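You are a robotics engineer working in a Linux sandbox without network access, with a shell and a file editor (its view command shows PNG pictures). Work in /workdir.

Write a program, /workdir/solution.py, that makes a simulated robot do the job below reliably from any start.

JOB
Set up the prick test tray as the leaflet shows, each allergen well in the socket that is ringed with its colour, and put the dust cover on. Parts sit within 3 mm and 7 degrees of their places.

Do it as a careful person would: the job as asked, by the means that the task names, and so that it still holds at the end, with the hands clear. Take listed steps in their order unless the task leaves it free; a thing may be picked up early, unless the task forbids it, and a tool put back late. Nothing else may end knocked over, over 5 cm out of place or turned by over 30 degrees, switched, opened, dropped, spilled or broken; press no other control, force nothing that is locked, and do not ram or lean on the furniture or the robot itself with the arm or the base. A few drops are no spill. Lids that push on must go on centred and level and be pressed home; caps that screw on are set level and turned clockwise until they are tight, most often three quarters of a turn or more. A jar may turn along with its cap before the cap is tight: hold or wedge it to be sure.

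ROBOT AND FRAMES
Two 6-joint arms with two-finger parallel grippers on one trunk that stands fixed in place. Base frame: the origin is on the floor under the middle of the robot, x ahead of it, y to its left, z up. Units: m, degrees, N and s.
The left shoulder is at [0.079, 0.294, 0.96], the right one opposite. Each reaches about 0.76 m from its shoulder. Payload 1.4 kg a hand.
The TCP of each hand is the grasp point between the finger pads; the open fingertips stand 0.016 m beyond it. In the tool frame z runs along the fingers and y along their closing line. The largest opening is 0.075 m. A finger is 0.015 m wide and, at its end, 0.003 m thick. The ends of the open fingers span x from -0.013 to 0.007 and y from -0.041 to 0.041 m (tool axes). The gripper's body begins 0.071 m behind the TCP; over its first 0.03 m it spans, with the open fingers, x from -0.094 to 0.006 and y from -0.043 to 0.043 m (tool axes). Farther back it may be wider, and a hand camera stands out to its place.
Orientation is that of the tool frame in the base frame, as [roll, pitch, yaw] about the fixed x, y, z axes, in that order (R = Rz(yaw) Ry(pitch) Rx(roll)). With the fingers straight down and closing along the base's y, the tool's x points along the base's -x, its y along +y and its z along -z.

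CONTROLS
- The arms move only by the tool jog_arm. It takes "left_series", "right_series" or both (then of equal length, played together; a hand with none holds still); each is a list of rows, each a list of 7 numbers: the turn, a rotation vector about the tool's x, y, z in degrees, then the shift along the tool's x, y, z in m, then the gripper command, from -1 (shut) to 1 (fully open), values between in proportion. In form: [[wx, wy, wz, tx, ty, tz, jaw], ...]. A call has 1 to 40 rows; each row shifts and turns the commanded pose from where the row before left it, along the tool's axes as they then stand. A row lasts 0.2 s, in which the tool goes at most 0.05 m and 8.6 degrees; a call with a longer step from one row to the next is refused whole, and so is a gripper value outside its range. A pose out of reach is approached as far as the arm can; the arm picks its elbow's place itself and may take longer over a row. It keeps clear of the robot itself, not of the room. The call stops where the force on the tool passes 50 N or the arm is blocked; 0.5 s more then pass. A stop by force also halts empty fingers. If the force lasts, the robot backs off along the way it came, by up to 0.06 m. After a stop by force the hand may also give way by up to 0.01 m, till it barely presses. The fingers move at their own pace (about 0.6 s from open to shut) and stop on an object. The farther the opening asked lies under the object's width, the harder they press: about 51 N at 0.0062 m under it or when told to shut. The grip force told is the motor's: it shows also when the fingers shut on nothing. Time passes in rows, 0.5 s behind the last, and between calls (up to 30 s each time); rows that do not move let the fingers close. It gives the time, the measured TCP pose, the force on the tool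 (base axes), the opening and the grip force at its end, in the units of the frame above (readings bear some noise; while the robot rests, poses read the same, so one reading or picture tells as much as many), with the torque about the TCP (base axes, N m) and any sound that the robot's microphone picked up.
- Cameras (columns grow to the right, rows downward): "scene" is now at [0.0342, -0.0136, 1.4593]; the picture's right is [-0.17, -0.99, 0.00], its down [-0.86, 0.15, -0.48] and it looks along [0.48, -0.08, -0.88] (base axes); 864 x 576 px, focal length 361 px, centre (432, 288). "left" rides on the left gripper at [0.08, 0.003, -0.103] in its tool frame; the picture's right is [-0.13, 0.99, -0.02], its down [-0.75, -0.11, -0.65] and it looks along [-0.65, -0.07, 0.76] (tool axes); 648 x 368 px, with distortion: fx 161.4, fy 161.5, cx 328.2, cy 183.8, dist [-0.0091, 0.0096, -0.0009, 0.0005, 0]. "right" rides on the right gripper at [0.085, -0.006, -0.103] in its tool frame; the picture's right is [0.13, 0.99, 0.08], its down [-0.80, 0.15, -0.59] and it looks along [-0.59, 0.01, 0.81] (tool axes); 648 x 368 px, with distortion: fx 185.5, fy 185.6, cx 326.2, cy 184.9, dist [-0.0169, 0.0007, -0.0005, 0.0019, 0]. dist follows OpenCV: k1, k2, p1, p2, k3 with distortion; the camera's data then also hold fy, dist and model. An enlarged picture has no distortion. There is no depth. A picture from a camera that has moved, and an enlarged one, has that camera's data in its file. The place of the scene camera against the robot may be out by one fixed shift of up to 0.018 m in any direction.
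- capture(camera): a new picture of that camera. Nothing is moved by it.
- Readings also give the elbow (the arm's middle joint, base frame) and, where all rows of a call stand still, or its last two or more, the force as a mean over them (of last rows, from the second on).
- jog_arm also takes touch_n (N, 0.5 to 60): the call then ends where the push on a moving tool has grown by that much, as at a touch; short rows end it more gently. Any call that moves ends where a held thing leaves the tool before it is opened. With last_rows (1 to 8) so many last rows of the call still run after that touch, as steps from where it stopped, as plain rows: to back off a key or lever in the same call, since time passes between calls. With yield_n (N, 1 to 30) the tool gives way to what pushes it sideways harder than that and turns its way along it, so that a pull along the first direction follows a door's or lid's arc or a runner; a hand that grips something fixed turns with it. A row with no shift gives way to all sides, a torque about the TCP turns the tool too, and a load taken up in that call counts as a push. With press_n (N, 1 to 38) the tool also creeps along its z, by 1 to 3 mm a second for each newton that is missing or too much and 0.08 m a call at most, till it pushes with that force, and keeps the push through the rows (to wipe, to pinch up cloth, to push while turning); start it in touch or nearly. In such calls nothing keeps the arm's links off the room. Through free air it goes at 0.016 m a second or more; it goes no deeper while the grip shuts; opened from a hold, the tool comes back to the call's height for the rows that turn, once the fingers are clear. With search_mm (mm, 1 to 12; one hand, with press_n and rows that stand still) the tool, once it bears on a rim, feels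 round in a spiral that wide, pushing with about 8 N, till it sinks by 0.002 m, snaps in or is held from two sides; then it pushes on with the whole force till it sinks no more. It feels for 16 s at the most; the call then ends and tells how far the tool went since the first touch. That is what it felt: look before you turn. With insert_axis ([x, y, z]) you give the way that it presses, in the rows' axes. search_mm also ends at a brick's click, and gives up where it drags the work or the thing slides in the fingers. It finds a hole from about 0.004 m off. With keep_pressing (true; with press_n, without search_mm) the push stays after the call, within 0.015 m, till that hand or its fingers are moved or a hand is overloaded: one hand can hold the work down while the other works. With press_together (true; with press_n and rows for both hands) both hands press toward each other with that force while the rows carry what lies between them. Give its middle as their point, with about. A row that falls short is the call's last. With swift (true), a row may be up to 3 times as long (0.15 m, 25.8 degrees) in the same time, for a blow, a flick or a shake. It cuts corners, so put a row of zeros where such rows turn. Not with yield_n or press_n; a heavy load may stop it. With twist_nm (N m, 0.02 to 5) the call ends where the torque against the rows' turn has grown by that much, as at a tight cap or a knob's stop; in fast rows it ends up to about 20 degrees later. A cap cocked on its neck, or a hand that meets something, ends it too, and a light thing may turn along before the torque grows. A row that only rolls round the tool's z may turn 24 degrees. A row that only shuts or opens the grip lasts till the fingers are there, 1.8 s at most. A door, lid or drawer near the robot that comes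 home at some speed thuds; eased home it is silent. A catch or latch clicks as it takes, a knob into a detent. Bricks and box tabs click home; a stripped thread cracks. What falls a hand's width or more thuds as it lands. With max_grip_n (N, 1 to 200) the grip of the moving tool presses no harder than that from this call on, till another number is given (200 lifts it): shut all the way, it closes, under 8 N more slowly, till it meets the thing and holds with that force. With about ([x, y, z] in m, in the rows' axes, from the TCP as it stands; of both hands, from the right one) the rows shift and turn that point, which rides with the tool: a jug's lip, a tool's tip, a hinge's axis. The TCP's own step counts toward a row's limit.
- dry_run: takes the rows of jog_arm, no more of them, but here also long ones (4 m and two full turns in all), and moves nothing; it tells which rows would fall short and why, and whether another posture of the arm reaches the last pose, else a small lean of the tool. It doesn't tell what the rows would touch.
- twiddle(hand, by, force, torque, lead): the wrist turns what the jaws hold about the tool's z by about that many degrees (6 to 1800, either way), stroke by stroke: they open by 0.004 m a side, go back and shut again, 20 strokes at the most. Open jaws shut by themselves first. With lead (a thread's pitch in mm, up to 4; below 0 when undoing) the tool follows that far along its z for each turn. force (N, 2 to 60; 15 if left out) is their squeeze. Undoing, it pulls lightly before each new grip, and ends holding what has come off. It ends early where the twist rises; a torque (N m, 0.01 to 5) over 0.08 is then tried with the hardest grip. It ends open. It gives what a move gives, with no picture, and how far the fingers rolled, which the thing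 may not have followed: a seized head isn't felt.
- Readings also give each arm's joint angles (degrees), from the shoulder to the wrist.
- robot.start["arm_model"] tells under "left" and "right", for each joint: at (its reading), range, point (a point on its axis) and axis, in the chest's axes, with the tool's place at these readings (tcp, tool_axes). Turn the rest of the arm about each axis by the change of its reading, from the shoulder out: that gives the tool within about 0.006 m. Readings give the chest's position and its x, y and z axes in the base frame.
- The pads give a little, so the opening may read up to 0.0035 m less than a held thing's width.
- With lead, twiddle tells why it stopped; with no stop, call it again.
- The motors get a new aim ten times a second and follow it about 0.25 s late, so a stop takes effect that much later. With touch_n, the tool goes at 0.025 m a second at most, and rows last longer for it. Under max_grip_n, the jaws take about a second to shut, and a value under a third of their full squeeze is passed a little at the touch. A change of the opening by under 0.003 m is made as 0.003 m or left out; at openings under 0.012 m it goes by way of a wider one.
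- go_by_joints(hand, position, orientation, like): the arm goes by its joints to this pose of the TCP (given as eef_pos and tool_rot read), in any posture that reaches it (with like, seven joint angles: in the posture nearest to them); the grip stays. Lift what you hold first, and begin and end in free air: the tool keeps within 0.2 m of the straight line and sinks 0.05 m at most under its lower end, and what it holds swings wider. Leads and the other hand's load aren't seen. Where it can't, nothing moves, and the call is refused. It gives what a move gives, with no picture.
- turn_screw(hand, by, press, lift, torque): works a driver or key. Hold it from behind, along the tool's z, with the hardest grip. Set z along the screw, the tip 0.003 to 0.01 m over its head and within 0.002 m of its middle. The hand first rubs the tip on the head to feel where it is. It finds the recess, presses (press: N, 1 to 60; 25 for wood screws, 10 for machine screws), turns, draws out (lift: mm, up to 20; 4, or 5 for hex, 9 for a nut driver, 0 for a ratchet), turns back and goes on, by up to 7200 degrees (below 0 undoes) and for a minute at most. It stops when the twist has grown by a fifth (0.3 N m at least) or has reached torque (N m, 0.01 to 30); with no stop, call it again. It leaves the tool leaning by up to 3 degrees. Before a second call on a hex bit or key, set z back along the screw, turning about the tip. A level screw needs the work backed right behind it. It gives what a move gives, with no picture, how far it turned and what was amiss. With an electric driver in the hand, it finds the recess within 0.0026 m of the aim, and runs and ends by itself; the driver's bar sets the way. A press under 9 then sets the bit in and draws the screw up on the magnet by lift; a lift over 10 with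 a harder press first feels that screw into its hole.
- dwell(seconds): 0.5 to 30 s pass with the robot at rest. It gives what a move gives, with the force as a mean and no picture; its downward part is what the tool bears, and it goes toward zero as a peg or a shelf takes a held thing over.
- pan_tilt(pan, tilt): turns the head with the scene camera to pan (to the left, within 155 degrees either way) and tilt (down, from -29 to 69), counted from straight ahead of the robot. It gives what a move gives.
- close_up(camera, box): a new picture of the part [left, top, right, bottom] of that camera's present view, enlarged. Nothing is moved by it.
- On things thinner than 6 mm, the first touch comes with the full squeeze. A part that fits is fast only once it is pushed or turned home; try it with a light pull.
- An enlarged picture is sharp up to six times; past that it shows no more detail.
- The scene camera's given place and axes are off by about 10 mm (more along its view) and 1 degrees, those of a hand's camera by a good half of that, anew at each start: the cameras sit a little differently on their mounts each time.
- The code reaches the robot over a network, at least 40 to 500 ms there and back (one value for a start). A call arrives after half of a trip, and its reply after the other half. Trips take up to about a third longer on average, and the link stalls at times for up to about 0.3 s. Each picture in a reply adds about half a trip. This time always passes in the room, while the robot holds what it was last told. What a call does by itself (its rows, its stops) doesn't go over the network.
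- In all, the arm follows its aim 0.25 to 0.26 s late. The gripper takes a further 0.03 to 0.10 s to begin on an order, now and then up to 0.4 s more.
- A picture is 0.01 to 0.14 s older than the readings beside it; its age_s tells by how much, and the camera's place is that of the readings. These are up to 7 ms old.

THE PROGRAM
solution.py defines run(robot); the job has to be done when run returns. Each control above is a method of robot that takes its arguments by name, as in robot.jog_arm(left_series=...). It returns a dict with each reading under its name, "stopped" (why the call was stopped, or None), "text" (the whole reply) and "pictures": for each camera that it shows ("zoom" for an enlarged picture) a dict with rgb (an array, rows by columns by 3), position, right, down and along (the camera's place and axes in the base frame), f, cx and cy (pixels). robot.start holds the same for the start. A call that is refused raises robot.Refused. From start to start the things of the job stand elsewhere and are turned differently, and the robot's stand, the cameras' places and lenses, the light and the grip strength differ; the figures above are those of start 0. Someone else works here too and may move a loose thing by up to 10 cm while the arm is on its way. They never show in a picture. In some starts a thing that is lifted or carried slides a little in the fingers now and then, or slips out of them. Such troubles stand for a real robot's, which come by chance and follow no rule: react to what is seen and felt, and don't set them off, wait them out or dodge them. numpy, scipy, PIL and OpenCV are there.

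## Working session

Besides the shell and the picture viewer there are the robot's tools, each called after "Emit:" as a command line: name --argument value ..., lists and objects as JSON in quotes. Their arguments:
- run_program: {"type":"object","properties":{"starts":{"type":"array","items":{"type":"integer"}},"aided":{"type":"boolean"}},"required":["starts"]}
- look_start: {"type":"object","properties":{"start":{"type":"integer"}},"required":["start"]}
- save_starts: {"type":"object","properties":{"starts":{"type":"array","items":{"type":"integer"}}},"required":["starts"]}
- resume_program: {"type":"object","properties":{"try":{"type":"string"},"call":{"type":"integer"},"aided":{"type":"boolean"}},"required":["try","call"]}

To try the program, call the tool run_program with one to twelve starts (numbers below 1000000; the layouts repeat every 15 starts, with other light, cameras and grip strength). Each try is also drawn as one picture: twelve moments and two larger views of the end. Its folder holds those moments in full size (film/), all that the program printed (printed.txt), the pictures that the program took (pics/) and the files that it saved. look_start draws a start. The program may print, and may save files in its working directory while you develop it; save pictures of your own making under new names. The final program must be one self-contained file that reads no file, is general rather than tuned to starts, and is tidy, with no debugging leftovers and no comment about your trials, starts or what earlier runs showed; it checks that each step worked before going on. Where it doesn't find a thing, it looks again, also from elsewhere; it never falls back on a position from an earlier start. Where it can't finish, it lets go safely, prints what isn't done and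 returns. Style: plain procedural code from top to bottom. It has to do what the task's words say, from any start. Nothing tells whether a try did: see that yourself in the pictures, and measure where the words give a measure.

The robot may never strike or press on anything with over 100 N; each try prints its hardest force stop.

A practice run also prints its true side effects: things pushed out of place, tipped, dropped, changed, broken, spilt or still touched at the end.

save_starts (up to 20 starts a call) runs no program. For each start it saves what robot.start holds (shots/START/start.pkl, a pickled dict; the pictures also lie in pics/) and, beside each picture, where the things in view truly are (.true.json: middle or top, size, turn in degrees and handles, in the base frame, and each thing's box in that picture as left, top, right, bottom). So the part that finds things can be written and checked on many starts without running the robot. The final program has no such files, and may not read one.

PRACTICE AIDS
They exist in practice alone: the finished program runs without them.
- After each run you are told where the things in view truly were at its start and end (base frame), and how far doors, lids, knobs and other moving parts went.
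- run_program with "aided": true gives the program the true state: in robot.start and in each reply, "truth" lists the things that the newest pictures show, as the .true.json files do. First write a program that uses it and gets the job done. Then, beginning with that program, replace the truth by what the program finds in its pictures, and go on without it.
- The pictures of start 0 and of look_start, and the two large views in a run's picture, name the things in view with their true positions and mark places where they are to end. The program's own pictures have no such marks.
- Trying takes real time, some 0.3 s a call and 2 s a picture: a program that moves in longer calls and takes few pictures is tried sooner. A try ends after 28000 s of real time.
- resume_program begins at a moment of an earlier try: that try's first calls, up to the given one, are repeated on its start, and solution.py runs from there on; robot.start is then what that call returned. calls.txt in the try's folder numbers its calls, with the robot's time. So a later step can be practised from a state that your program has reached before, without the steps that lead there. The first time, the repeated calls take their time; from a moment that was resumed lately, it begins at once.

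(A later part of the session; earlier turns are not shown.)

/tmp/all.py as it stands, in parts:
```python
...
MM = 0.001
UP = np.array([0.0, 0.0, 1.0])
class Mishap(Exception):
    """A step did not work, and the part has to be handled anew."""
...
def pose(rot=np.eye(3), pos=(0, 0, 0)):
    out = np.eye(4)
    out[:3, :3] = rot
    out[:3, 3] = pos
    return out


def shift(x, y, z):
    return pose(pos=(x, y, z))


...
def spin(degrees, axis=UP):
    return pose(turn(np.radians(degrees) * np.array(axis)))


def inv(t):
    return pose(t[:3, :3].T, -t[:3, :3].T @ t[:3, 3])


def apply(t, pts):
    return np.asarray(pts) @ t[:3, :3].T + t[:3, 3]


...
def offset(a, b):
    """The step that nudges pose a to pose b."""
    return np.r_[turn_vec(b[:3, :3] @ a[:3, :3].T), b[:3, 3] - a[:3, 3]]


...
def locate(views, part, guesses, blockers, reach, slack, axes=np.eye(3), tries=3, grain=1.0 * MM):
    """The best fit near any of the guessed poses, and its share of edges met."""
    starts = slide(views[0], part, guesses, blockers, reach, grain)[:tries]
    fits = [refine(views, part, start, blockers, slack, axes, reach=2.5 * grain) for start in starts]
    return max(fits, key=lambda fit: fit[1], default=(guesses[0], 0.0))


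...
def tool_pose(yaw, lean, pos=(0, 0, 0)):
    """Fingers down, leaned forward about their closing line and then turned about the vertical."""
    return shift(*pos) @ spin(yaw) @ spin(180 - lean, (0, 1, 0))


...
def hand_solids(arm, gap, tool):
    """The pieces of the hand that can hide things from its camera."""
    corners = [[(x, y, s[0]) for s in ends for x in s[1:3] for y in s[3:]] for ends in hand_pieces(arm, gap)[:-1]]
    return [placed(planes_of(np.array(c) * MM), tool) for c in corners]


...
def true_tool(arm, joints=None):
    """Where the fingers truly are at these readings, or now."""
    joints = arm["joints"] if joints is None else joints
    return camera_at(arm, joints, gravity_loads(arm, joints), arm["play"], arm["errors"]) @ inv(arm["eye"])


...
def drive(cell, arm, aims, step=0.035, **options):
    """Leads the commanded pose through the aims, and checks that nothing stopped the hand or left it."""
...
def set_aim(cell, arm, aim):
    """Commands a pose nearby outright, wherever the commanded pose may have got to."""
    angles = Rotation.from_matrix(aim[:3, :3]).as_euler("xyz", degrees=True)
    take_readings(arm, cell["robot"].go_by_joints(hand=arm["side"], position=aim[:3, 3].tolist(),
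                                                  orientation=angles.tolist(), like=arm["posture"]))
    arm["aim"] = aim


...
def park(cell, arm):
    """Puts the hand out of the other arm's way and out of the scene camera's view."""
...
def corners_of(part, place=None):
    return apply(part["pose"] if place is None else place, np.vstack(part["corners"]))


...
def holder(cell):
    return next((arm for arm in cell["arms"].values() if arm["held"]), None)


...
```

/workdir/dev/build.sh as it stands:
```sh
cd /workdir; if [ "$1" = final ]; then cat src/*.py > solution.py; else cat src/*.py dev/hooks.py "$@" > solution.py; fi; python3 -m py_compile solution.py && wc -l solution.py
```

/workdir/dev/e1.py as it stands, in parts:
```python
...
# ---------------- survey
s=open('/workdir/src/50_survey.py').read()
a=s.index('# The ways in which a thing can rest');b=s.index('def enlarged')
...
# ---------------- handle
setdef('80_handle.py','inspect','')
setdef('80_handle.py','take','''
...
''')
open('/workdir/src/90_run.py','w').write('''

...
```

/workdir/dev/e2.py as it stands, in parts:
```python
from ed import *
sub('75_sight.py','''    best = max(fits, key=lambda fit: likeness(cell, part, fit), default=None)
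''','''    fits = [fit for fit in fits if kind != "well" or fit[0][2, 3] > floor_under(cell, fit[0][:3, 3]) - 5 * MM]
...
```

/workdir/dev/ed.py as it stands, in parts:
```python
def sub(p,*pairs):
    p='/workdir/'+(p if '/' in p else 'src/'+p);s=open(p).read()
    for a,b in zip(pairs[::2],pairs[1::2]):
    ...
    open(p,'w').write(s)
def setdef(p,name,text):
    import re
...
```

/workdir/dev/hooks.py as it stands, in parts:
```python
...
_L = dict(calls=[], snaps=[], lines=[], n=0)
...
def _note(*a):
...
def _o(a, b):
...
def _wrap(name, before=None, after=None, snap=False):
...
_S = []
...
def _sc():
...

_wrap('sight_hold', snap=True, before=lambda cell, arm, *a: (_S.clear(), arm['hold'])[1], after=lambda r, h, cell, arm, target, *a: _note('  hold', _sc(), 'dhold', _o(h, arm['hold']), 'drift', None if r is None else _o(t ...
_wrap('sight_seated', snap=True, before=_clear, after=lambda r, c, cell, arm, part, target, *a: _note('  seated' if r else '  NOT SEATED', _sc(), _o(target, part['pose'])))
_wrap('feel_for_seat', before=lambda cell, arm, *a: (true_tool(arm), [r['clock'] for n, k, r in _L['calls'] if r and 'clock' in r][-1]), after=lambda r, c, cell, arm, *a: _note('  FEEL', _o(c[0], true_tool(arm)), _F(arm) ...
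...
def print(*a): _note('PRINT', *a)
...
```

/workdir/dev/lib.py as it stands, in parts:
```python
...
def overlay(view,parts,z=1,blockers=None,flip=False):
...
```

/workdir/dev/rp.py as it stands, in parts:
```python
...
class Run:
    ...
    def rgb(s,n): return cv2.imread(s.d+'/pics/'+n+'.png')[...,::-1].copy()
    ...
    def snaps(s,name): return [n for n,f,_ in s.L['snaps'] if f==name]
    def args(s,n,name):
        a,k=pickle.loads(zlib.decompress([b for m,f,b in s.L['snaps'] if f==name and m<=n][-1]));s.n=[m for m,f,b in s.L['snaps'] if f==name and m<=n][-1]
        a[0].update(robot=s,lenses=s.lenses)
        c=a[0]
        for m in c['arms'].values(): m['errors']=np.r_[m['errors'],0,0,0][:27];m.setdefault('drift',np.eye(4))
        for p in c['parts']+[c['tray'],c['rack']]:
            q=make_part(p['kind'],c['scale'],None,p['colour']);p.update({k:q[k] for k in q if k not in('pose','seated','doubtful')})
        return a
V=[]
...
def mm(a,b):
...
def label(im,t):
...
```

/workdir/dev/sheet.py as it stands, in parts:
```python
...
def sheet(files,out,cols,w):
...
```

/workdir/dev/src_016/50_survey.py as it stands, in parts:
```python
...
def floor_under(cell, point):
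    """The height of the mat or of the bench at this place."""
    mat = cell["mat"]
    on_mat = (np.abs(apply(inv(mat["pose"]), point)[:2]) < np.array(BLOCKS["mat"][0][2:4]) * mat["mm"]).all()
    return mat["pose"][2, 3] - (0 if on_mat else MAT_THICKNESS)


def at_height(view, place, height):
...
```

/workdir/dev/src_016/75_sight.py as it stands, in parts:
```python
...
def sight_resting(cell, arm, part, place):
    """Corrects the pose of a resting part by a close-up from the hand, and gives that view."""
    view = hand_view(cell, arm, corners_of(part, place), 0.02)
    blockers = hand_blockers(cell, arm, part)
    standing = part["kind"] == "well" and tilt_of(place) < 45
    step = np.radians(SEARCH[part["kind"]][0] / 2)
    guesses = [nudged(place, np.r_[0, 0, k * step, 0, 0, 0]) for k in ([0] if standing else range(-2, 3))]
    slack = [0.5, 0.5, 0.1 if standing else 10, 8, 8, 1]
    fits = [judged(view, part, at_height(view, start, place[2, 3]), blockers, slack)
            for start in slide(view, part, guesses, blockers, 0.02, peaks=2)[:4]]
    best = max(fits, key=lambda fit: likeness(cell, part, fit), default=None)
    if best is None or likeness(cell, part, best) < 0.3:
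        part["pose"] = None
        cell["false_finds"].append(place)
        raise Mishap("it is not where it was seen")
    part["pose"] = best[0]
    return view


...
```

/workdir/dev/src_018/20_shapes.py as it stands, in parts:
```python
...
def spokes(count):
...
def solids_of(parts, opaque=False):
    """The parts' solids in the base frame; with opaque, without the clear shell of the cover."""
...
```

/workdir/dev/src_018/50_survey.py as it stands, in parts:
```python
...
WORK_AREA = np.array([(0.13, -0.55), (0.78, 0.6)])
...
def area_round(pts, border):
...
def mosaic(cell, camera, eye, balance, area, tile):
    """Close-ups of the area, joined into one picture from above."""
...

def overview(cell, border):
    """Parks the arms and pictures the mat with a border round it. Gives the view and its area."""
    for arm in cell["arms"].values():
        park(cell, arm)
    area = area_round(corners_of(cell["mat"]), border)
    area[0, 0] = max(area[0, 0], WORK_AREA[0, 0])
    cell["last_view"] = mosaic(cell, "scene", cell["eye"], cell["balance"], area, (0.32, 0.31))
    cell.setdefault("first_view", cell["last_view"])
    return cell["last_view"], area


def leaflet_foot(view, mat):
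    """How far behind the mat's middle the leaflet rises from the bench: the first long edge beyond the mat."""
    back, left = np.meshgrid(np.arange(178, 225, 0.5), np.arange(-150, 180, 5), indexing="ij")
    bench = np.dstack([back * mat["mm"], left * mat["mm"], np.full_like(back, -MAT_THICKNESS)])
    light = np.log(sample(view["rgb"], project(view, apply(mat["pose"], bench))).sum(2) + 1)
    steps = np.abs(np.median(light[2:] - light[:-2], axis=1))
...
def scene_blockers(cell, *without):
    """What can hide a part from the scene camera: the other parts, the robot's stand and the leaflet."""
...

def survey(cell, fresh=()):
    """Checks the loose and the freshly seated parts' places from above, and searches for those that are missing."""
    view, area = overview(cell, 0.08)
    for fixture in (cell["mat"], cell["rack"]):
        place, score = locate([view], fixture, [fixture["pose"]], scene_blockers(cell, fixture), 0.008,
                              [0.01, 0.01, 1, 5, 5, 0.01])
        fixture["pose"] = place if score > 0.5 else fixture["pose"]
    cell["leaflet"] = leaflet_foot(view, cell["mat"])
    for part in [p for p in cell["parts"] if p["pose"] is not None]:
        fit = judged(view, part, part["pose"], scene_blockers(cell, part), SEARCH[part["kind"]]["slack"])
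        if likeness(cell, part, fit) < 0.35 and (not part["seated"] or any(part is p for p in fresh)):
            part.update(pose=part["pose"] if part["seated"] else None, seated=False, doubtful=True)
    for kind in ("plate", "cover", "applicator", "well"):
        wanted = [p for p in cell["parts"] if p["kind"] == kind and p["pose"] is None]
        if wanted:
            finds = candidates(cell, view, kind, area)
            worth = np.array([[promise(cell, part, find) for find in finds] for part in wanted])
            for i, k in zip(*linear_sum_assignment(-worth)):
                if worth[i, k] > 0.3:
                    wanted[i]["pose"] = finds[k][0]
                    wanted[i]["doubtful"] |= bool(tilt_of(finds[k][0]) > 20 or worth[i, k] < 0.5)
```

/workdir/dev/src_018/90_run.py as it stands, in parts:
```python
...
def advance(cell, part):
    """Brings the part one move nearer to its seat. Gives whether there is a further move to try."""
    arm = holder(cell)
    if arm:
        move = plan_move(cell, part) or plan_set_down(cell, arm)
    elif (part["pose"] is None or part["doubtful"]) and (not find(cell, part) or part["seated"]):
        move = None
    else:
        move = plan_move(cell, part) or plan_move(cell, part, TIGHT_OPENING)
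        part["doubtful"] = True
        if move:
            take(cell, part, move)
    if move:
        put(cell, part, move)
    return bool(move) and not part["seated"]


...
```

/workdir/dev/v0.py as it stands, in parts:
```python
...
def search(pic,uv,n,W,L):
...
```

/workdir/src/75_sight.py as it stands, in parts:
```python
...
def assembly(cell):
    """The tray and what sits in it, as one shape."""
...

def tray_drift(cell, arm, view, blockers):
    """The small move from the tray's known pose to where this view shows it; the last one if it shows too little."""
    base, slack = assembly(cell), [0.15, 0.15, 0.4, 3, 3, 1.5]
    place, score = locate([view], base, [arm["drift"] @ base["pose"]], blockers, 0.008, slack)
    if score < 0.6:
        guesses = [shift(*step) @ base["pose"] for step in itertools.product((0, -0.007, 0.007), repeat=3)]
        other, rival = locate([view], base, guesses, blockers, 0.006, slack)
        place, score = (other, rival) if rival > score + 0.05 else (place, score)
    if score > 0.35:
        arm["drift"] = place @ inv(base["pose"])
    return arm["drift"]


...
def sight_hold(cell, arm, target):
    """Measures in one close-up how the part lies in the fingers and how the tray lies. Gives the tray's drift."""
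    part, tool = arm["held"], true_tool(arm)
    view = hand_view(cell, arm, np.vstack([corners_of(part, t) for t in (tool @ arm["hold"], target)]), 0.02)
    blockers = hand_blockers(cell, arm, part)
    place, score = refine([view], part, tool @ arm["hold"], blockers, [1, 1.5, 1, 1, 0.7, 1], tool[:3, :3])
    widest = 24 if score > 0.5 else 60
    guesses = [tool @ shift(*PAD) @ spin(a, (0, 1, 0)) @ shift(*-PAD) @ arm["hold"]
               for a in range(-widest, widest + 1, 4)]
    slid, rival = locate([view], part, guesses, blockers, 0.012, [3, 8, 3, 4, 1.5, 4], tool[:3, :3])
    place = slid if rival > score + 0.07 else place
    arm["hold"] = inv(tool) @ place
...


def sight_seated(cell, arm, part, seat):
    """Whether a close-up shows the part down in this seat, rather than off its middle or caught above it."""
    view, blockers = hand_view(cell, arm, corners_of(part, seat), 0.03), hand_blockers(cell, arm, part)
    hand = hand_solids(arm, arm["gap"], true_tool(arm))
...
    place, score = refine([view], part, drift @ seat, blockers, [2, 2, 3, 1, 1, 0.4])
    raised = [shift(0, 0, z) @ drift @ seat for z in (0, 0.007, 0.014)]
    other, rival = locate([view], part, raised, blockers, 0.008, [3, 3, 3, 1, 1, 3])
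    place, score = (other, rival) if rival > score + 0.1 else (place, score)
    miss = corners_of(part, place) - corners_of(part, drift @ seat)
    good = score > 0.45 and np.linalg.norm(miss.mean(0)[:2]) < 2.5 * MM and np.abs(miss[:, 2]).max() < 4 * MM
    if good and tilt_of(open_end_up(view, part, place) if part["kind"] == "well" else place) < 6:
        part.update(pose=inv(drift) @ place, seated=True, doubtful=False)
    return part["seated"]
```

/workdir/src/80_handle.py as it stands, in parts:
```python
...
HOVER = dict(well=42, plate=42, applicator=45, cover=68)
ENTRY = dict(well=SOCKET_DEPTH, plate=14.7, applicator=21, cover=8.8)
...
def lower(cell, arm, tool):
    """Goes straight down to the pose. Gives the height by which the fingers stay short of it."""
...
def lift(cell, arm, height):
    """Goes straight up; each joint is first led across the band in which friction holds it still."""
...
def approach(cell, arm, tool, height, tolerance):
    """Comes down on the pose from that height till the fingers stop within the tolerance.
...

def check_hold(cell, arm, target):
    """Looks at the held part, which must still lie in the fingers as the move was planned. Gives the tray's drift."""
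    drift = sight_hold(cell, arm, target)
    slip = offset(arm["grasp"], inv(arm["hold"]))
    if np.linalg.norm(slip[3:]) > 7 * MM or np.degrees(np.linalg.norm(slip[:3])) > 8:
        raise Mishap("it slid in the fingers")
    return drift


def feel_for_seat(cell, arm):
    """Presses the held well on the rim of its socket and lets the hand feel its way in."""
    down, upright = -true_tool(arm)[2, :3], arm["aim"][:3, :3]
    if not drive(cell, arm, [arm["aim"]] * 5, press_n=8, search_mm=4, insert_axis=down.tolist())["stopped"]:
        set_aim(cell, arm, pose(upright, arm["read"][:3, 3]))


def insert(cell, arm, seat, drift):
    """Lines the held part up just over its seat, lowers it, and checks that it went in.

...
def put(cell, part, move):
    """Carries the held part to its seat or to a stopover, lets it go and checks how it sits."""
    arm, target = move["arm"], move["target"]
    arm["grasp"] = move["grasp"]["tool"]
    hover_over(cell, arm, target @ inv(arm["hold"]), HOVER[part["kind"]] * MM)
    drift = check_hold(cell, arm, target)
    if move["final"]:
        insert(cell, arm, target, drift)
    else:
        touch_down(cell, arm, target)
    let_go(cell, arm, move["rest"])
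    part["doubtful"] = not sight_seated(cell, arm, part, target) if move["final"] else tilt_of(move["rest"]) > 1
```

```bash
cd /workdir; python3 - <<'E'
import re,glob,collections,numpy as np
S=collections.defaultdict(list)
for f in sorted(glob.glob('runs/018_start*/log.txt')):
    if 'start0' in f: continue
    kind=None
    for l in open(f):
        m=re.match(r'\s*\d+ == (\w+)',l)
        if m: kind=m[1] if m[1] in('plate','applicator','cover') else 'well';kind+='-stop'*('stopover' in l)
        m=re.match(r'\s*\d+\s+(hold|seated|NOT SEATED).*tray=([\d.]+)',l)
        if m: S[kind,m[1]].append(float(m[2]))
for k,v in sorted(S.items()): print(k,len(v),np.percentile(v,[0,5,25,50,100]).round(2))
E
for s in 13 5; do echo "--- $s"; awk '/== cover/{p=1} p' runs/018_start$s/log.txt | cut -c1-175 | sed 's/  */ /g' | grep -v approach | head -24; done
```

```text
('applicator', 'hold') 115 [0.53 0.62 0.68 0.73 0.85]
('applicator', 'seated') 35 [0.56 0.6  0.65 0.7  0.84]
('cover', 'hold') 37 [0.38 0.39 0.44 0.51 0.62]
('cover', 'seated') 7 [0.4  0.4  0.42 0.46 0.51]
('plate', 'hold') 21 [0.74 0.75 0.79 0.81 0.88]
('plate', 'seated') 7 [0.77 0.78 0.8  0.83 0.89]
('well', 'NOT SEATED') 1 [0.67 0.67 0.67 0.67 0.67]
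('well', 'hold') 232 [0.54 0.72 0.79 0.82 0.92]
('well', 'seated') 70 [0.69 0.75 0.8  0.82 0.91]
--- 13
 465 == cover right -83/20>0/20 w42 c0.1 0.05 t=955
 469 resting cove=0.83 [-1. -2.9 -0.9 -0.3 0.3 -0.1]
 471 grip 41.60 F [1. 0.6 0.7]
 472 lift [-4.2 0.4 39.2 0.2 1. -0.1] gap 41.60
 475 hold cove=0.82 tray=0.57 dhold [ 0.3 0.1 -0.7 -0.2 0.2 0. ] drift [ 0.5 -1.4 -0.1 0. 0. 0.1] miss [-4.2 0.1 70.7 -0.5 0.7 0.5]
 480 hold cove=0.82 tray=0.49 dhold [ 0.8 -0.5 3.4 0.3 -0.2 -0.1] drift [ 1.1 -0.8 -0.6 -0.1 0. -0.1] miss [ 0.2 -0.4 9.7 -0.2 -0.3 0.1]
 481 lower [-0.2 -0.1 1.5 -0.2 -0.2 0.1] F [ 0.5 0.8 -0.8]
 482 lower [ 0.1 0.3 3.7 -0.2 -0.3 0.1] F [-0.5 0.7 -2.2]
 483 hold cove=0.77 tray=0.49 dhold [ 0.1 0. 0.1 0. -0.2 0. ] drift [ 0.7 -1.1 -0.6 -0.2 -0. -0. ] miss [ 0.9 0.3 1.6 -0.1 -0.4 0. ]
 485 lift [ 0.4 0.9 43.1 -0. -0.1 0.1] gap 61.60
 486 seated tray=0.51 cove=0.79 [ 0.7 0.4 1. 0. -0.2 -0. ]
 494 survey 0.57 []
 494 PRINT The tray is set up and covered.
--- 5
 522 == cover right -83/20>3/20 w40 c0.1 0.05 t=1085
 526 resting cove=0.86 [-0.4 -1.4 -0.2 -0.1 0.1 0. ]
 528 grip 40.30 F [0.5 0.9 1.5]
 529 lift [-3.1 0.1 35.1 -0.1 0.9 -0.1] gap 40.30
 532 hold cove=0.81 tray=0.54 dhold [-0.5 0.4 -0.4 -0.3 -0.1 0.2] drift [-0.4 0.9 0.2 0. 0. 0.1] miss [-1.7 -1.3 73. 0.1 0.3 0.2]
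 534 hold cove=0.77 tray=0.49 dhold [ 0. -0. -0. -0.1 -0. -0. ] drift [-1.3 0.1 1.3 0.1 -0. 0.2] miss [ 1.9 0.8 11.8 0.3 -0.2 -0.1]
 537 hold cove=0.81 tray=0.49 dhold [-0.1 0. -0. 0. -0.1 0. ] drift [-1.2 0.4 1.3 0. -0.1 0. ] miss [-0.2 -0.5 11.5 -0.1 -0. 0.3]
 538 lower [-0.1 0.1 0.5 0.1 -0.1 0. ] F [-0.1 0. -0.8]
 539 lower [-0.1 0.1 2.6 0.1 -0.1 0. ] F [-0.1 -0.5 -0.7]
 540 hold cove=0.80 tray=0.43 dhold [ 0.2 -0. -0. 0. 0.1 -0. ] drift [-1.7 0.2 1.2 0. -0. 0.2] miss [ 0.4 0.3 0.6 0. -0.1 -0.2]
 542 lift [ 2.2 0.6 40.4 0.3 -0.3 0. ] gap 61.30
 543 seated tray=0.41 cove=0.81 [ 0.1 0.3 -0.5 0.2 0.4 -0.1]
 551 survey 0.56 []
 551 PRINT The tray is set up and covered.
```

```bash
cd /workdir/dev; grep -n "def make_part" -A22 ../src/20_shapes.py | grep -n "doubtful"; python3 - <<'E'
from ed import *
import re
s=open('/workdir/src/75_sight.py').read()
asm=re.search(r'def assembly\(cell\):.*?\n\n\n',s,re.S)[0]
open('/workdir/src/75_sight.py','w').write(s.replace(asm,''))
setdef('75_sight.py','tray_drift','''def tray_drift(cell, arm, view, part, place):
    """The small move from the tray's known pose to where the view shows it, behind the part at this place."""
    base, slack, least = assembly(cell), [0.15, 0.15, 0.6, 3, 3, 1.5], 0.3 if part["kind"] == "cover" else 0.47
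    blockers = hand_solids(arm, arm["gap"], true_tool(arm)) + solids_of([dict(part, pose=place)], opaque=True)
    last = arm["drift"] @ base["pose"]
    found, score = locate([view], base, [last], blockers, 0.008, slack)
    if score < least + 0.12:
        guesses = [shift(*place[:3, 3] + step) @ spin(yaw) @ shift(*-place[:3, 3]) @ last
                   for yaw in (0, -4, 4, -8, 8) for step in itertools.product((0, -0.006, 0.006), repeat=3)]
        other, rival = locate([view], base, guesses, blockers, 0.008, slack)
        found, score = (other, rival) if rival > score + 0.08 else (found, score)
    moved = np.linalg.norm(corners_of(base, found) - corners_of(base), axis=1).max()
    cell["tray"]["doubtful"] = score < least or moved > 7 * MM
    if score < least:
        raise Mishap("the tray is not where it was")
    arm["drift"] = found @ inv(base["pose"])
    return arm["drift"]
''')
sub('75_sight.py','''    """Measures in one close-up how the part lies in the fingers and how the tray lies. Gives the tray's drift."""''','''    """Measures how the part lies in the fingers. Gives the close-up, which also shows the target."""''',
'''    return tray_drift(cell, arm, view, hand_solids(arm, arm["gap"], tool) + solids_of([dict(part, pose=place)], True))
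''','''    return view
''','''    hand = hand_solids(arm, arm["gap"], true_tool(arm))
    drift = tray_drift(cell, arm, view, hand + solids_of([dict(part, pose=seat)], True))
''','''    drift = tray_drift(cell, arm, view, part, seat)
''')
sub('50_survey.py','def survey(cell, fresh=()):',asm+'''def follow_tray(cell, view):
    """Finds the tray anew in a view from above, for it is light enough to be pushed along with all that it holds."""
    tray, load = cell["tray"], [part for part in cell["parts"] if part["seated"]]
    guesses = [tray["pose"] @ spin(yaw) for yaw in range(-30, 31, 2)]
    place, score = locate([view], assembly(cell), guesses, [], 0.1, [0.01, 0.01, 3, 5, 5, 0.01], grain=1.5 * MM)
    if score > 0.3:
        move = place @ inv(tray["pose"])
        for part in [tray] + load:
            part.update(pose=move @ part["pose"], doubtful=False)


def survey(cell, fresh=()):''','''    for fixture in (cell["mat"], cell["rack"]):
''','''    follow_tray(cell, view)
    for fixture in (cell["mat"], cell["rack"]):
''')
setdef('80_handle.py','check_hold','''def check_hold(cell, arm, target):
    """Looks at the held part, which must still lie in the fingers as the move was planned. Gives the close-up."""
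    view = sight_hold(cell, arm, target)
    slip = offset(arm["grasp"], inv(arm["hold"]))
    if np.linalg.norm(slip[3:]) > 7 * MM or np.degrees(np.linalg.norm(slip[:3])) > 8:
        raise Mishap("it slid in the fingers")
    return view


def miss_of(cell, arm, view, seat):
    """How far each corner of the held part is from its place in the seat, wherever the view shows the tray."""
    part, place = arm["held"], true_tool(arm) @ arm["hold"]
    return corners_of(part, place) - corners_of(part, tray_drift(cell, arm, view, part, place) @ seat)
''')
setdef('80_handle.py','feel_for_seat','''def feel_for_seat(cell, arm):
    """Presses the held well on the rim of its socket and lets the hand feel its way in.

    Where the hand gives up, the push is taken off and the well is set upright over its foot again."""
    down, upright = -true_tool(arm)[2, :3], arm["aim"][:3, :3]
    if not drive(cell, arm, [arm["aim"]] * 5, press_n=5, search_mm=4, insert_axis=down.tolist())["stopped"]:
        foot = apply(arm["hold"], -19 * arm["held"]["mm"] * UP)
        set_aim(cell, arm, pose(upright, apply(arm["read"], foot) - upright @ foot))
''')
setdef('80_handle.py','insert','''def insert(cell, arm, seat):
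    """Lines the held part up just over its seat, lowers it, and checks that it went in.

    If it is caught more than once, the aim goes round the middle by a millimetre."""
    part = arm["held"]
    hover, entry = HOVER[part["kind"]] * MM, ENTRY[part["kind"]] * part["mm"]
    aims = [seat, seat] + [shift(*way * MM) @ seat for way in spokes(4)[[0, 2, 1, 3]]]
    for aim in aims:
        for tolerance in np.array([1.3, 1.5, 1.8, 2.2, 3]) * MM:
            over = shift(0, 0, entry + 4 * MM) @ arm["drift"] @ aim @ inv(arm["hold"])
            approach(cell, arm, over, hover - entry - 4 * MM, 1.1 * MM)
            if np.linalg.norm(miss_of(cell, arm, check_hold(cell, arm, seat), aim)[:, :2], axis=1).max() < tolerance:
                break
        else:
            raise Mishap("it could not be lined up with its seat")
        tool = arm["drift"] @ aim @ inv(arm["hold"])
        sank = all(lower(cell, arm, shift(0, 0, z) @ tool) < short
                   for z, short in ((entry - 8 * MM, 4 * MM), (-2 * MM, 7 * MM)))
        if not sank and part["kind"] == "well":
            feel_for_seat(cell, arm)
        if miss_of(cell, arm, sight_hold(cell, arm, seat), seat)[:, 2].max() < entry / 2:
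            return
        lift(cell, arm, entry + 0.012)
    raise Mishap("it did not go into its seat")
''')
sub('80_handle.py','''    drift = check_hold(cell, arm, target)
    if move["final"]:
        insert(cell, arm, target, drift)
''','''    view = check_hold(cell, arm, target)
    if move["final"]:
        tray_drift(cell, arm, view, part, true_tool(arm) @ arm["hold"])
        insert(cell, arm, target)
''')
sub('90_run.py','''    arm = holder(cell)
    if arm:
        move = plan_move''','''    if cell["tray"]["doubtful"]:
        follow_tray(cell, overview(cell, 0.08)[0])
    arm = holder(cell)
    if arm:
        move = plan_move''')
s=open('/workdir/dev/hooks.py').read()
a=s.index("_wrap('sight_hold'");b=s.index("_wrap('sight_seated'")
s=s[:a]+'''_wrap('sight_hold', snap=True, before=lambda cell, arm, *a: (_S.clear(), arm['hold'])[1], after=lambda r, h, cell, arm, target, *a: _note('  hold', _sc(), 'dhold', _o(h, arm['hold'])))
def _add(*a): _note(*a); l = _L['lines'].pop(); _L['lines'][-1] += l[4:]
_wrap('tray_drift', before=_clear, after=lambda r, c, cell, arm, view, part, place: (_add if arm['held'] else _note)(_sc(), 'drift', _o(place, r @ place)[[0, 1, 2, 5]]))
_wrap('miss_of', after=lambda r, c, cell, arm, view, seat: _add('miss', _o(arm['drift'] @ seat, true_tool(arm) @ arm['hold'])))
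_wrap('follow_tray', before=lambda cell, v: (_S.clear(), cell['tray']['pose'])[1], after=lambda r, c, cell, v: _note('follow', _sc(), _o(c, cell['tray']['pose'])[[0, 1, 5]], _L['dt']))
'''+s[b:]
open('/workdir/dev/hooks.py','w').write(s)
E
cat > s5.py <<'E'
# follow_tray on all survey snapshots, from a displaced belief
from rp import *
np.set_printoptions(precision=1)
SC=[];_r=lib.locate
def rf(*a,**k):
    r=_r(*a,**k);SC.append(r[1]);return r
lib.locate=rf
for name in sys.argv[1:]:
    R=Run(name);out=[]
    for n in R.snaps('overview'):
        cell,b=R.args(n,'overview')
        for a in cell['arms'].values(): a['parked']=True
        v,_=overview(cell,b);T=cell['tray']['pose'];M=T@shift(.03,-.04,0)@spin(-13)@inv(T)
        for p in [cell['tray']]+[p for p in cell['parts'] if p['seated']]: p['pose']=M@p['pose']
        t=time.process_time();lib.follow_tray(cell,v);out.append('%d:%.2f%s'%(n,SC[-1],mm(T,cell['tray']['pose'])[[0,1,5]]))
    print(name,*out,round(time.process_time()-t,1))
E
timeout 500 python3 s5.py 018_start{3,4,5,7,11,13,14} | sed 's/  */ /g'
```

```text
21:102-                solids=[planes_of(c) for c in corners], seated=False, doubtful=False)
018_start3 50:0.93[ 0. -0. -0.] 161:0.87[ 0.1 -0.2 0.1] 277:0.87[ 0.1 -0.1 0. ] 303:0.89[ 0.1 -0.1 0. ] 412:0.66[-0. -0.4 0.1] 440:0.51[ 0.1 -0.3 -0. ] 0.7
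018_start4 51:0.90[ 0. -0. -0.] 177:0.87[ 0.2 -0.4 0. ] 328:0.88[ 0.5 -0.6 0. ] 354:0.89[ 0.5 -0.5 0. ] 465:0.73[ 0.5 -0.5 -0.1] 515:0.54[ 0.4 -0.7 0. ] 0.7
018_start5 50:0.93[ 0. -0. -0.] 125:0.87[-0. 0.1 0. ] 253:0.85[0.1 0.3 0.1] 376:0.86[0. 0.5 0.1] 405:0.89[-0. 0.6 0.1] 514:0.64[-0.3 0.7 0.2] 543:0.49[-0.3 0.7 0.2] 0.7
018_start7 50:0.92[-0. 0. -0.] 172:0.86[0. 0.1 0.1] 286:0.85[0.1 0.2 0.1] 314:0.87[0.1 0.3 0.1] 422:0.69[-0. 0.1 0.1] 450:0.54[-0.1 0.1 0.1] 0.6
018_start11 51:0.91[-0. -0. 0.] 174:0.87[-0. 0.1 -0. ] 215:0.84[-0. 0.1 -0. ] 223:0.85[ 0. 0.1 -0. ] 366:0.85[ 0.1 0.1 -0. ] 392:0.86[-0.1 0.1 -0.1] 501:0.73[-0. 0.2 -0. ] 543:0.51[-0. -0.1 -0.1] 0.7
018_start13 51:0.91[ 0. 0. -0.] 164:0.89[-0. -0. 0.] 200:0.88[-0. -0. 0.] 328:0.86[0. 0. 0.] 354:0.86[0. 0.2 0.1] 457:0.77[0.1 0.1 0.1] 486:0.55[ 0. -0. 0.2] 0.6
018_start14 52:0.92[ 0. -0. 0.] 157:0.85[ 0.1 -0.3 0. ] 206:0.85[ 0.2 -0.4 0. ] 298:0.86[ 0.5 -0.2 0. ] 324:0.79[ 0.1 -0.1 0.1] 432:0.72[ 0.5 -0.1 -0.1] 468:0.53[ 0.4 -0.1 -0.1] 0.7
```

```bash
cd /workdir/dev; python3 - <<'E'
from ed import *
import re
f='/workdir/src/50_survey.py';s=open(f).read()
asm=re.search(r'def assembly\(cell\):.*?\n\n\n',s,re.S)[0];fol=re.search(r'def follow_tray\(.*?\n\n\n',s,re.S)[0]
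s=s.replace(asm,'').replace(fol,'')
s=s.replace('def overview(cell, border):',asm+'''def move_of(view, shape, least):
    """How a large thing has been pushed over the mat, by a view from above; not at all if too little of it shows."""
    guesses = [shape["pose"] @ spin(yaw) for yaw in range(-30, 31, 2)]
    place, score = locate([view], shape, guesses, [], 0.1, [0.01, 0.01, 3, 5, 5, 0.01], grain=1.5 * MM)
    return place @ inv(shape["pose"]) if score > least else np.eye(4)


def overview(cell, border):''')
open(f,'w').write(s)
setdef('50_survey.py','overview','''def overview(cell, border):
    """Parks the arms, pictures the mat with a border round it and notes where the tray and the rack stand now.

    Gives the view and its area."""
    for arm in cell["arms"].values():
        park(cell, arm)
    area = area_round(corners_of(cell["mat"]), border)
    area[0, 0] = max(area[0, 0], WORK_AREA[0, 0])
    view = cell["last_view"] = mosaic(cell, "scene", cell["eye"], cell["balance"], area, (0.32, 0.31))
    cell.setdefault("first_view", view)
    cell["rack"]["pose"] = move_of(view, cell["rack"], 0.4) @ cell["rack"]["pose"]
    move = move_of(view, assembly(cell), 0.3)
    for part in [cell["tray"]] + [p for p in cell["parts"] if p["seated"]]:
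        part.update(pose=move @ part["pose"], doubtful=False)
    return view, area
''')
sub('50_survey.py','''    follow_tray(cell, view)
    for fixture in (cell["mat"], cell["rack"]):
        place, score = locate([view], fixture, [fixture["pose"]], scene_blockers(cell, fixture), 0.008,
                              [0.01, 0.01, 1, 5, 5, 0.01])
        fixture["pose"] = place if score > 0.5 else fixture["pose"]
    cell["leaflet"] = leaflet_foot(view, cell["mat"])
''','''    mat = cell["mat"]
    place, score = locate([view], mat, [mat["pose"]], scene_blockers(cell), 0.008, [0.01, 0.01, 1, 5, 5, 0.01])
    mat["pose"] = place if score > 0.5 else mat["pose"]
    cell["leaflet"] = leaflet_foot(view, mat)
''')
sub('90_run.py','follow_tray(cell, overview(cell, 0.08)[0])','overview(cell, 0.08)')
s=open('/workdir/dev/hooks.py').read()
a=s.index("_wrap('follow_tray'");b=s.index("_wrap('sight_seated'")
s=s[:a]+'''_wrap('move_of', before=_clear, after=lambda r, c, v, p, l: _note('follow', _sc(), _o(p['pose'], r @ p['pose'])[[0, 1, 5]]))
'''+s[b:]
open('/workdir/dev/hooks.py','w').write(s)
E
cat > s5.py <<'E'
# overview on all snapshots, from a displaced belief of the rack
from rp import *
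np.set_printoptions(precision=1)
SC=[];_r=lib.locate
def rf(*a,**k):
    r=_r(*a,**k);SC.append(r[1]);return r
lib.locate=rf
for name in sys.argv[1:]:
    R=Run(name);out=[]
    for n in R.snaps('overview'):
        cell,b=R.args(n,'overview')
        for a in cell['arms'].values(): a['parked']=True
        T=cell['rack']['pose'];cell['rack']['pose']=T@shift(.03,-.04,0)@spin(-13)
        t=time.process_time();lib.overview(cell,b);out.append('%.2f%s'%(SC[-2],mm(T,cell['rack']['pose'])[[0,1,5]]))
    print(name,*out,round(time.process_time()-t,1))
E
timeout 500 python3 s5.py 018_start{3,4,5,7,11,13,14} | sed 's/  */ /g'; cat mock.py
```

```text
018_start3 0.81[ 0.1 -0.1 0. ] 0.80[ 0.1 -0.2 -0. ] 0.80[ 0. 0. -0.] 0.82[-0. 0. 0.] 0.86[ 0. -0. 0.] 0.86[-0. 0.1 -0.1] 1.1
018_start4 0.84[0.1 0. 0.1] 0.83[ 0.2 -0.2 -0. ] 0.83[ 0.2 -0.1 -0. ] 0.83[ 0. 0. -0.] 0.87[-0. -0. 0.] 0.85[-0. 0. -0.1] 1.2
018_start5 0.84[ 0.1 -0. 0. ] 0.84[-0. 0. 0.] 0.84[0.1 0. 0. ] 0.84[0.1 0.1 0. ] 0.84[-0. 0. -0.] 0.89[-0. -0. 0.] 0.85[ 0. 0. -0.] 1.2
018_start7 0.84[0.1 0. 0.1] 0.84[ 0. -0. -0.] 0.83[ 0. 0. -0.] 0.84[ 0. -0. 0.] 0.85[-0. -0. -0.] 0.86[-0. 0. 0.] 1.2
018_start11 0.83[0.1 0. 0.1] 0.83[-0. 0. -0.] 0.82[-0. -0. 0.] 0.83[0. 0. 0.] 0.82[-0. -0. 0.] 0.82[-0. 0. 0.] 0.84[ 0. -0. -0.] 0.85[ 0. 0.1 -0. ] 1.2
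018_start13 0.86[ 0.1 -0. 0. ] 0.86[-0. -0. 0.1] 0.86[ 0. -0. 0.] 0.87[ 0.1 0. -0. ] 0.86[ 0. -0. -0.] 0.87[-0. 0. 0.] 0.84[ 0. 0. -0.] 1.2
018_start14 0.82[0.2 0. 0.1] 0.82[ 0.1 -0.1 -0. ] 0.82[ 0.1 -0.1 0. ] 0.84[ 0.3 -0. 0. ] 0.82[-0. -0. -0.] 0.87[0. 0. 0.] 0.85[-0. 0. -0.1] 1.3
"""smoke test: mock.py RUN ; replays the recorded calibration+survey, then ideal arm with faked sight results"""
import sys,os,numpy as np
from rp import Run
R=Run(sys.argv[1]);os.makedirs('/tmp/mock',exist_ok=True);os.chdir('/tmp/mock')
G={};exec(compile(open('/workdir/solution.py').read(),'/workdir/solution.py','exec'),G);globals().update({k:v for k,v in G.items() if k in('pose','turn','tool_pose','Rotation','true_tool','inv')})
END=R.snaps('survey')[0]+6;rng=np.random.default_rng(int(sys.argv[2]) if len(sys.argv)>2 else 0);P=float(sys.argv[3]) if len(sys.argv)>3 else 0
class M:
    Refused=R.Refused;start=dict(R.L['start'],pictures=R.lenses);T={};gap=dict(left=.075,right=.075);w=0;n=0
    def rep(s):
        r=dict(stopped=None,text='',pictures={},clock=0)
        for k in('left','right'):
            T=s.T.get(k,np.eye(4));r.update({k+'_eef_pos':T[:3,3],k+'_tool_rot':Rotation.from_matrix(T[:3,:3]).as_euler('xyz',True),k+'_finger_gap':s.gap[k],k+'_force':[0,0,0]})
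        return r
    def __getattr__(s,name):
        def f(**k):
            s.n+=1
            if name=='go_by_joints': s.T[k['hand']]=tool_pose(0,0,k['position'])
            if name=='jog_arm':
                key=[x for x in k if x.endswith('series')][0];h=key[:-7];assert 1<=len(k[key])<=40
                for row in k[key]:
                    assert np.isfinite(row).all() and np.linalg.norm(row[:3])<8.6 and np.linalg.norm(row[3:6])<.05;s.T[h]=s.T[h]@pose(turn(np.radians(row[:3])),row[3:6])
                if rng.random()<P/5: s.w=0
                s.gap[h]=(row[6]+1)*.0375 if row[6]>-1 else s.w
            if s.n<=END and R.calls[s.n-1][0]==name: R.n=s.n-1;return getattr(R,name)(**k)
            if name=='close_up':
                s.k=getattr(M,'k',-1)+1;M.k=s.k;R.n=END-6+s.k%6 if k['camera']=='scene' else [i for i,c in enumerate(R.calls) if c[1].get('camera')==k['camera']][0];return R.close_up()
            return s.rep()
        return f
m=M()
def over(name,fn):
    f=G[name];G[name]=lambda *a,**k:fn(f,*a,**k)
def hold(f,cell,arm,*a,**k):
    h=arm['hold'];f(cell,arm,*a,**k);arm['hold']=h if rng.random()>P else G['spin'](10,(0,1,0))@h;return np.eye(4)
def tk(f,cell,part,move): m.w=move['grasp']['width']-.0008;return f(cell,part,move)
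def rest(f,c,a,p,t,**r):
    if rng.random()<P: return f(c,a,p,t,**r)
    return t
def seat(f,c,a,p,t):
    f(c,a,p,t)
    if rng.random()>P: p.update(pose=t,seated=True,doubtful=False)
    return p['seated']
def surv(f,c,fresh=()):
    return f(c,fresh if rng.random()<P else ())
over('sight_resting',rest);over('sight_seated',seat);over('sight_hold',hold);over('take',tk);over('survey',surv)
G['run'](m);print(''.join(l for l in open('log.txt') if '==' in l or 'Error' in l).replace('\n',' |').replace('  ',' ')[:1500])
```

```bash
cd /workdir/dev; python3 - <<'E'
s=open('mock.py').read()
s=s.replace("k+'_force':[0,0,0]}","k+'_force':[0,0,0],k+'_joint angles':[0]*7}")
s=s.replace("s.T[k['hand']]=tool_pose(0,0,k['position'])","s.T[k['hand']]=pose(Rotation.from_euler('xyz',k['orientation'],True).as_matrix(),k['position'])")
s=s.replace("h=arm['hold'];f(cell,arm,*a,**k);","h=arm['hold'];v=f(cell,arm,*a,**k);").replace("@h;return np.eye(4)","@h;return v")
s=s.replace("over('sight_resting',rest)","over('tray_drift',lambda f,*a:f(*a) if rng.random()<P/2+.01 else np.eye(4));over('move_of',lambda f,*a:(f(*a),np.eye(4))[1]);over('sight_resting',rest)")
open('mock.py','w').write(s)
E
sh build.sh; timeout 400 python3 mock.py 018_start3 | cut -c1-700; cd ..; for s in 4 5 7 11 13; do echo "-- $s"; grep -B1 -A4 -E "PRINT.*(does not lie|did not close)" runs/018_start$s/log.txt | grep -vE "approach|lift|^--" | cut -c1-150 | sed 's/  */ /g'; done
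```

```text
1801 solution.py
['The tray is set up and covered.'] calls 391 real 52 cpu 56 MB 273
 56 == red left -12/-10>84/-10 w18 c0.3 0.10 t=103 | 73 == brown left 0/30>36/30 w18 c0.3 0.10 t=0 | 90 == green right 48/30>84/30 w18 c0.3 0.11 t=0 | 109 == orange left -24/40>-96/40 w18 c0.8 0.10 t=0 | 128 == black right 119/20>72/20 w18 c0.1 0.11 t=0 | 155 == white right 60/40>72/40 w18 c0.8 0.10 t=0 | 172 == blue right 131/20>48/20 w18 c0.1 0.12 t=0 | 189 == yellow right 24/20>48/20 w18 c0.1 0.12 t=0 | 206 == pink right 11/30>36/30 w18 c0.3 0.11 t=0 | 223 == purple right 47/30>60/30 w18 c0.3 0.11 t=0 | 248 == plate left -20/10>-5/10 w5 c0.0 0.05 t=0 | 273 == applicator right -5/41>84/40 w22 c0.8 0.14 t=0 | 290 == applicator right -5/30>84/30 w22 c0.3 0.12 t=0 | 307 == applicator right -5
-- 4
 304 resting well=0.77 [-9.2 -3.9 7.9 0.4 -0. 0. ]
 304 PRINT purple well: it does not lie as it was seen
 308 INSPECT well=0.81 [ -9.8 -3.6 7.8 -0.2 -0.3 120.4] left [543.5 268.8 767.1] t0 TRUE [538. 279. 769.] t0
 308 == purple left 11/30>-84/30 w18 c0.3 0.09 t=770
-- 5
 121 resting well=0.03 None
 121 PRINT green well: it does not lie as it was seen
 125 INSPECT well=0.39 None left [266.2 95.4 764.7] t89 TRUE [316. 80. 774.] t0
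 133 candidates well 67 8.64
 310 grip 0.00 F [ 0.6 -0.4 -0.5]
 311 PRINT yellow well: the fingers did not close on it
 315 INSPECT well=0.91 [-3.2 1.7 5.1 2. -0.8 35.8] right [216.1 47.9 767.3] t2 TRUE [217. 52. 766.] t0
 315 == yellow right 84/12>72/10 w18 c0.0 0.11 t=718
-- 7
 127 resting well=0.70 None
 127 PRINT orange well: it does not lie as it was seen
 133 INSPECT well=0.82 [ 0.1 -2. 0.7 4.3 -4.9 -108. ] left [295.9 261. 769.7] t5 TRUE [305. 256. 766.] t0
 133 == orange right 47/43>72/40 w18 c0.8 0.10 t=286
-- 11
 211 resting well=0.10 None
 211 PRINT blue well: it does not lie as it was seen
 215 INSPECT well=0.21 None left [391.3 250.1 762.9] t0 TRUE [448. 320. 763.] t0
 223 candidates well 63 10.29
-- 13
 196 resting well=0.03 None
 196 PRINT blue well: it does not lie as it was seen
 200 INSPECT well=0.30 None right [422.8 117.3 761.2] t0 TRUE [417. 70. 760.] t0
 208 candidates well 64 8.27
 232 resting well=0.80 [ 1. 0. 0.1 4. -0.1 179.8]
 232 PRINT blue well: it does not lie as it was seen
 236 INSPECT well=0.82 [ 0.2 1.5 0.2 -8.1 -8.4 0.1] left [426.7 157.2 752.9] t89 TRUE [419. 159. 752.] t90
 236 == blue left -134/-30>-120/53 w19 c2.3 stopover t7 5.72 t=525
```

```bash
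cd /workdir; grep -E "^ (30[3-9]|31[01]) " runs/018_start5/log.txt | cut -c1-130 | sed 's/  */ /g'; echo; grep -E "^ (19[1-9]|2[0-3][0-9]) " runs/018_start13/log.txt | grep -vE "lift" | cut -c1-150 | sed 's/  */ /g' | head -24; cat > dev/show.py <<'E'
# show.py run n1 n2 ... : overlay (last fit) for sight_* whose picture is call n ; n suffixed r = raw picture
from rp import *
R=Run(sys.argv[1]);ims=[]
for w in sys.argv[2:]:
    if '_' in w: R=Run(w);continue
    n=int(w.rstrip('r'))
    if w.endswith('r'): ims.append(label(np.ascontiguousarray(cv2.resize(R.rgb(R.file[n]),(648,368))[...,::-1]),n));continue
    name=[f for m,f,_ in R.L['snaps'] if m<n and f.startswith('sight')][-1];a,k=R.args(n-1,name),R.kw;cell,arm=a[:2];V.clear()
    try: r=getattr(lib,name)(*a,**k)
    except Mishap: r=None
    v=V[0];T=true_tool(arm)
    if name=='sight_hold': ps=[dict(arm['held'],pose=T@arm['hold'])]
    elif name=='sight_resting': ps=[dict(a[2],pose=a[3] if r is None else r)]
    else: ps=[dict(a[2],pose=arm['drift']@(a[2]['pose'] if r else a[3]))]
    ims.append(label(overlay(v,ps,1),n))
sheet(ims,'/tmp/a.png',2 if len(ims)<5 else 3,560 if len(ims)<5 else 460)
E
sed -i 's/        a\[0\].update(robot=s,lenses=s.lenses)/        a[0].update(robot=s,lenses=s.lenses);s.kw=k/' dev/rp.py; cd dev; python3 show.py 018_start5 308 018_start7 127 018_start13 196 232
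```

```text
 304 approach x1 [0.6 2.6 6.6 0.9 0.4 0.5] F [-0.1 -0.2 0. ]
 305 resting well=0.83 [ -3.6 0.8 4.4 0.6 0.6 -10.5]
 309 approach x4 [-0. -0.3 21.8 0.1 0.1 0. ] F [-0.1 0.6 -0.3]
 310 grip 0.00 F [ 0.6 -0.4 -0.5]
 311 PRINT yellow well: the fingers did not close on it

 195 approach x1 [-3.7 1.6 4.8 0.6 0.5 0.3] F [-0.9 0. -0.3]
 196 resting well=0.03 None
 196 PRINT blue well: it does not lie as it was seen
 199 approach x1 [ 3. -1.1 3. 0. -0.2 -0.2] F [ 0.1 -1.2 0. ]
 200 INSPECT well=0.30 None right [422.8 117.3 761.2] t0 TRUE [417. 70. 760.] t0
 208 candidates well 64 8.27
 210 approach x1 [ 3.7 0.9 2.9 0.3 -1.1 0.3] F [-0.3 -0.2 1. ]
 211 INSPECT well=0.82 [ -1.2 -0.3 0.2 -85.8 44.5 1. ] left [342.1 156.8 752.8] t89 TRUE [335. 159. 752.] t90
 211 == blue left -26/-1>45/0 w19 c2.3 stopover t90 5.47 t=448
 214 approach x1 [-0.6 -0.1 1.4 0.2 0.1 -0.3] F [-0.3 -0.3 0.4]
 215 resting well=0.82 [ 0.6 0.3 -0.2 -0.1 -0.1 -0.1]
 216 approach x1 [ 0.8 -0.1 -0.1 -0.2 -0.2 0.2] F [-0.4 -0.2 0.9]
 217 grip 18.20 F [-0.9 -0.7 -0.8]
 220 approach x1 [ 2.1 -1.3 5.5 0.3 -0.5 0.1] F [0.9 0.1 0. ]
 221 hold well=0.79 dhold [-2. 0.1 -1.7 -0. -0.3 -0.9] drift [ 0. 0. 0. -0. 0. 0.] miss [ 3.5 0.2 49.3 0.4 -0.7 1. ]
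 222 lower [ 0.8 -0. 2.4 0.2 -0.1 -0.1] F [-0.2 -1.1 1.8]
 223 lower [ 0.3 -0.8 6.1 0.2 -0.1 -0.2] F [-1.5 0.2 3.4]
 227 approach x1 [ 0.9 -2.9 7.3 -0. -0.7 -0.1] F [-0.3 0.2 0.8]
 228 INSPECT well=0.68 [ 0.3 0.7 0.4 -55.2 -55.7 0.8] left [426.5 155.7 752.7] t89 TRUE [419. 159. 752.] t90
 228 == blue left -134/-30>-120/53 w19 c2.3 stopover t7 5.56 t=491
 231 approach x1 [ 0.2 -0.9 2.3 0.3 -0.6 -0.5] F [-0.4 -0.2 -0.3]
 232 resting well=0.80 [ 1. 0. 0.1 4. -0.1 179.8]
 232 PRINT blue well: it does not lie as it was seen
 235 approach x1 [ 1.2 -1.6 5.9 -0.3 -0.6 0.2] F [-0.5 0.5 -0.2]
```

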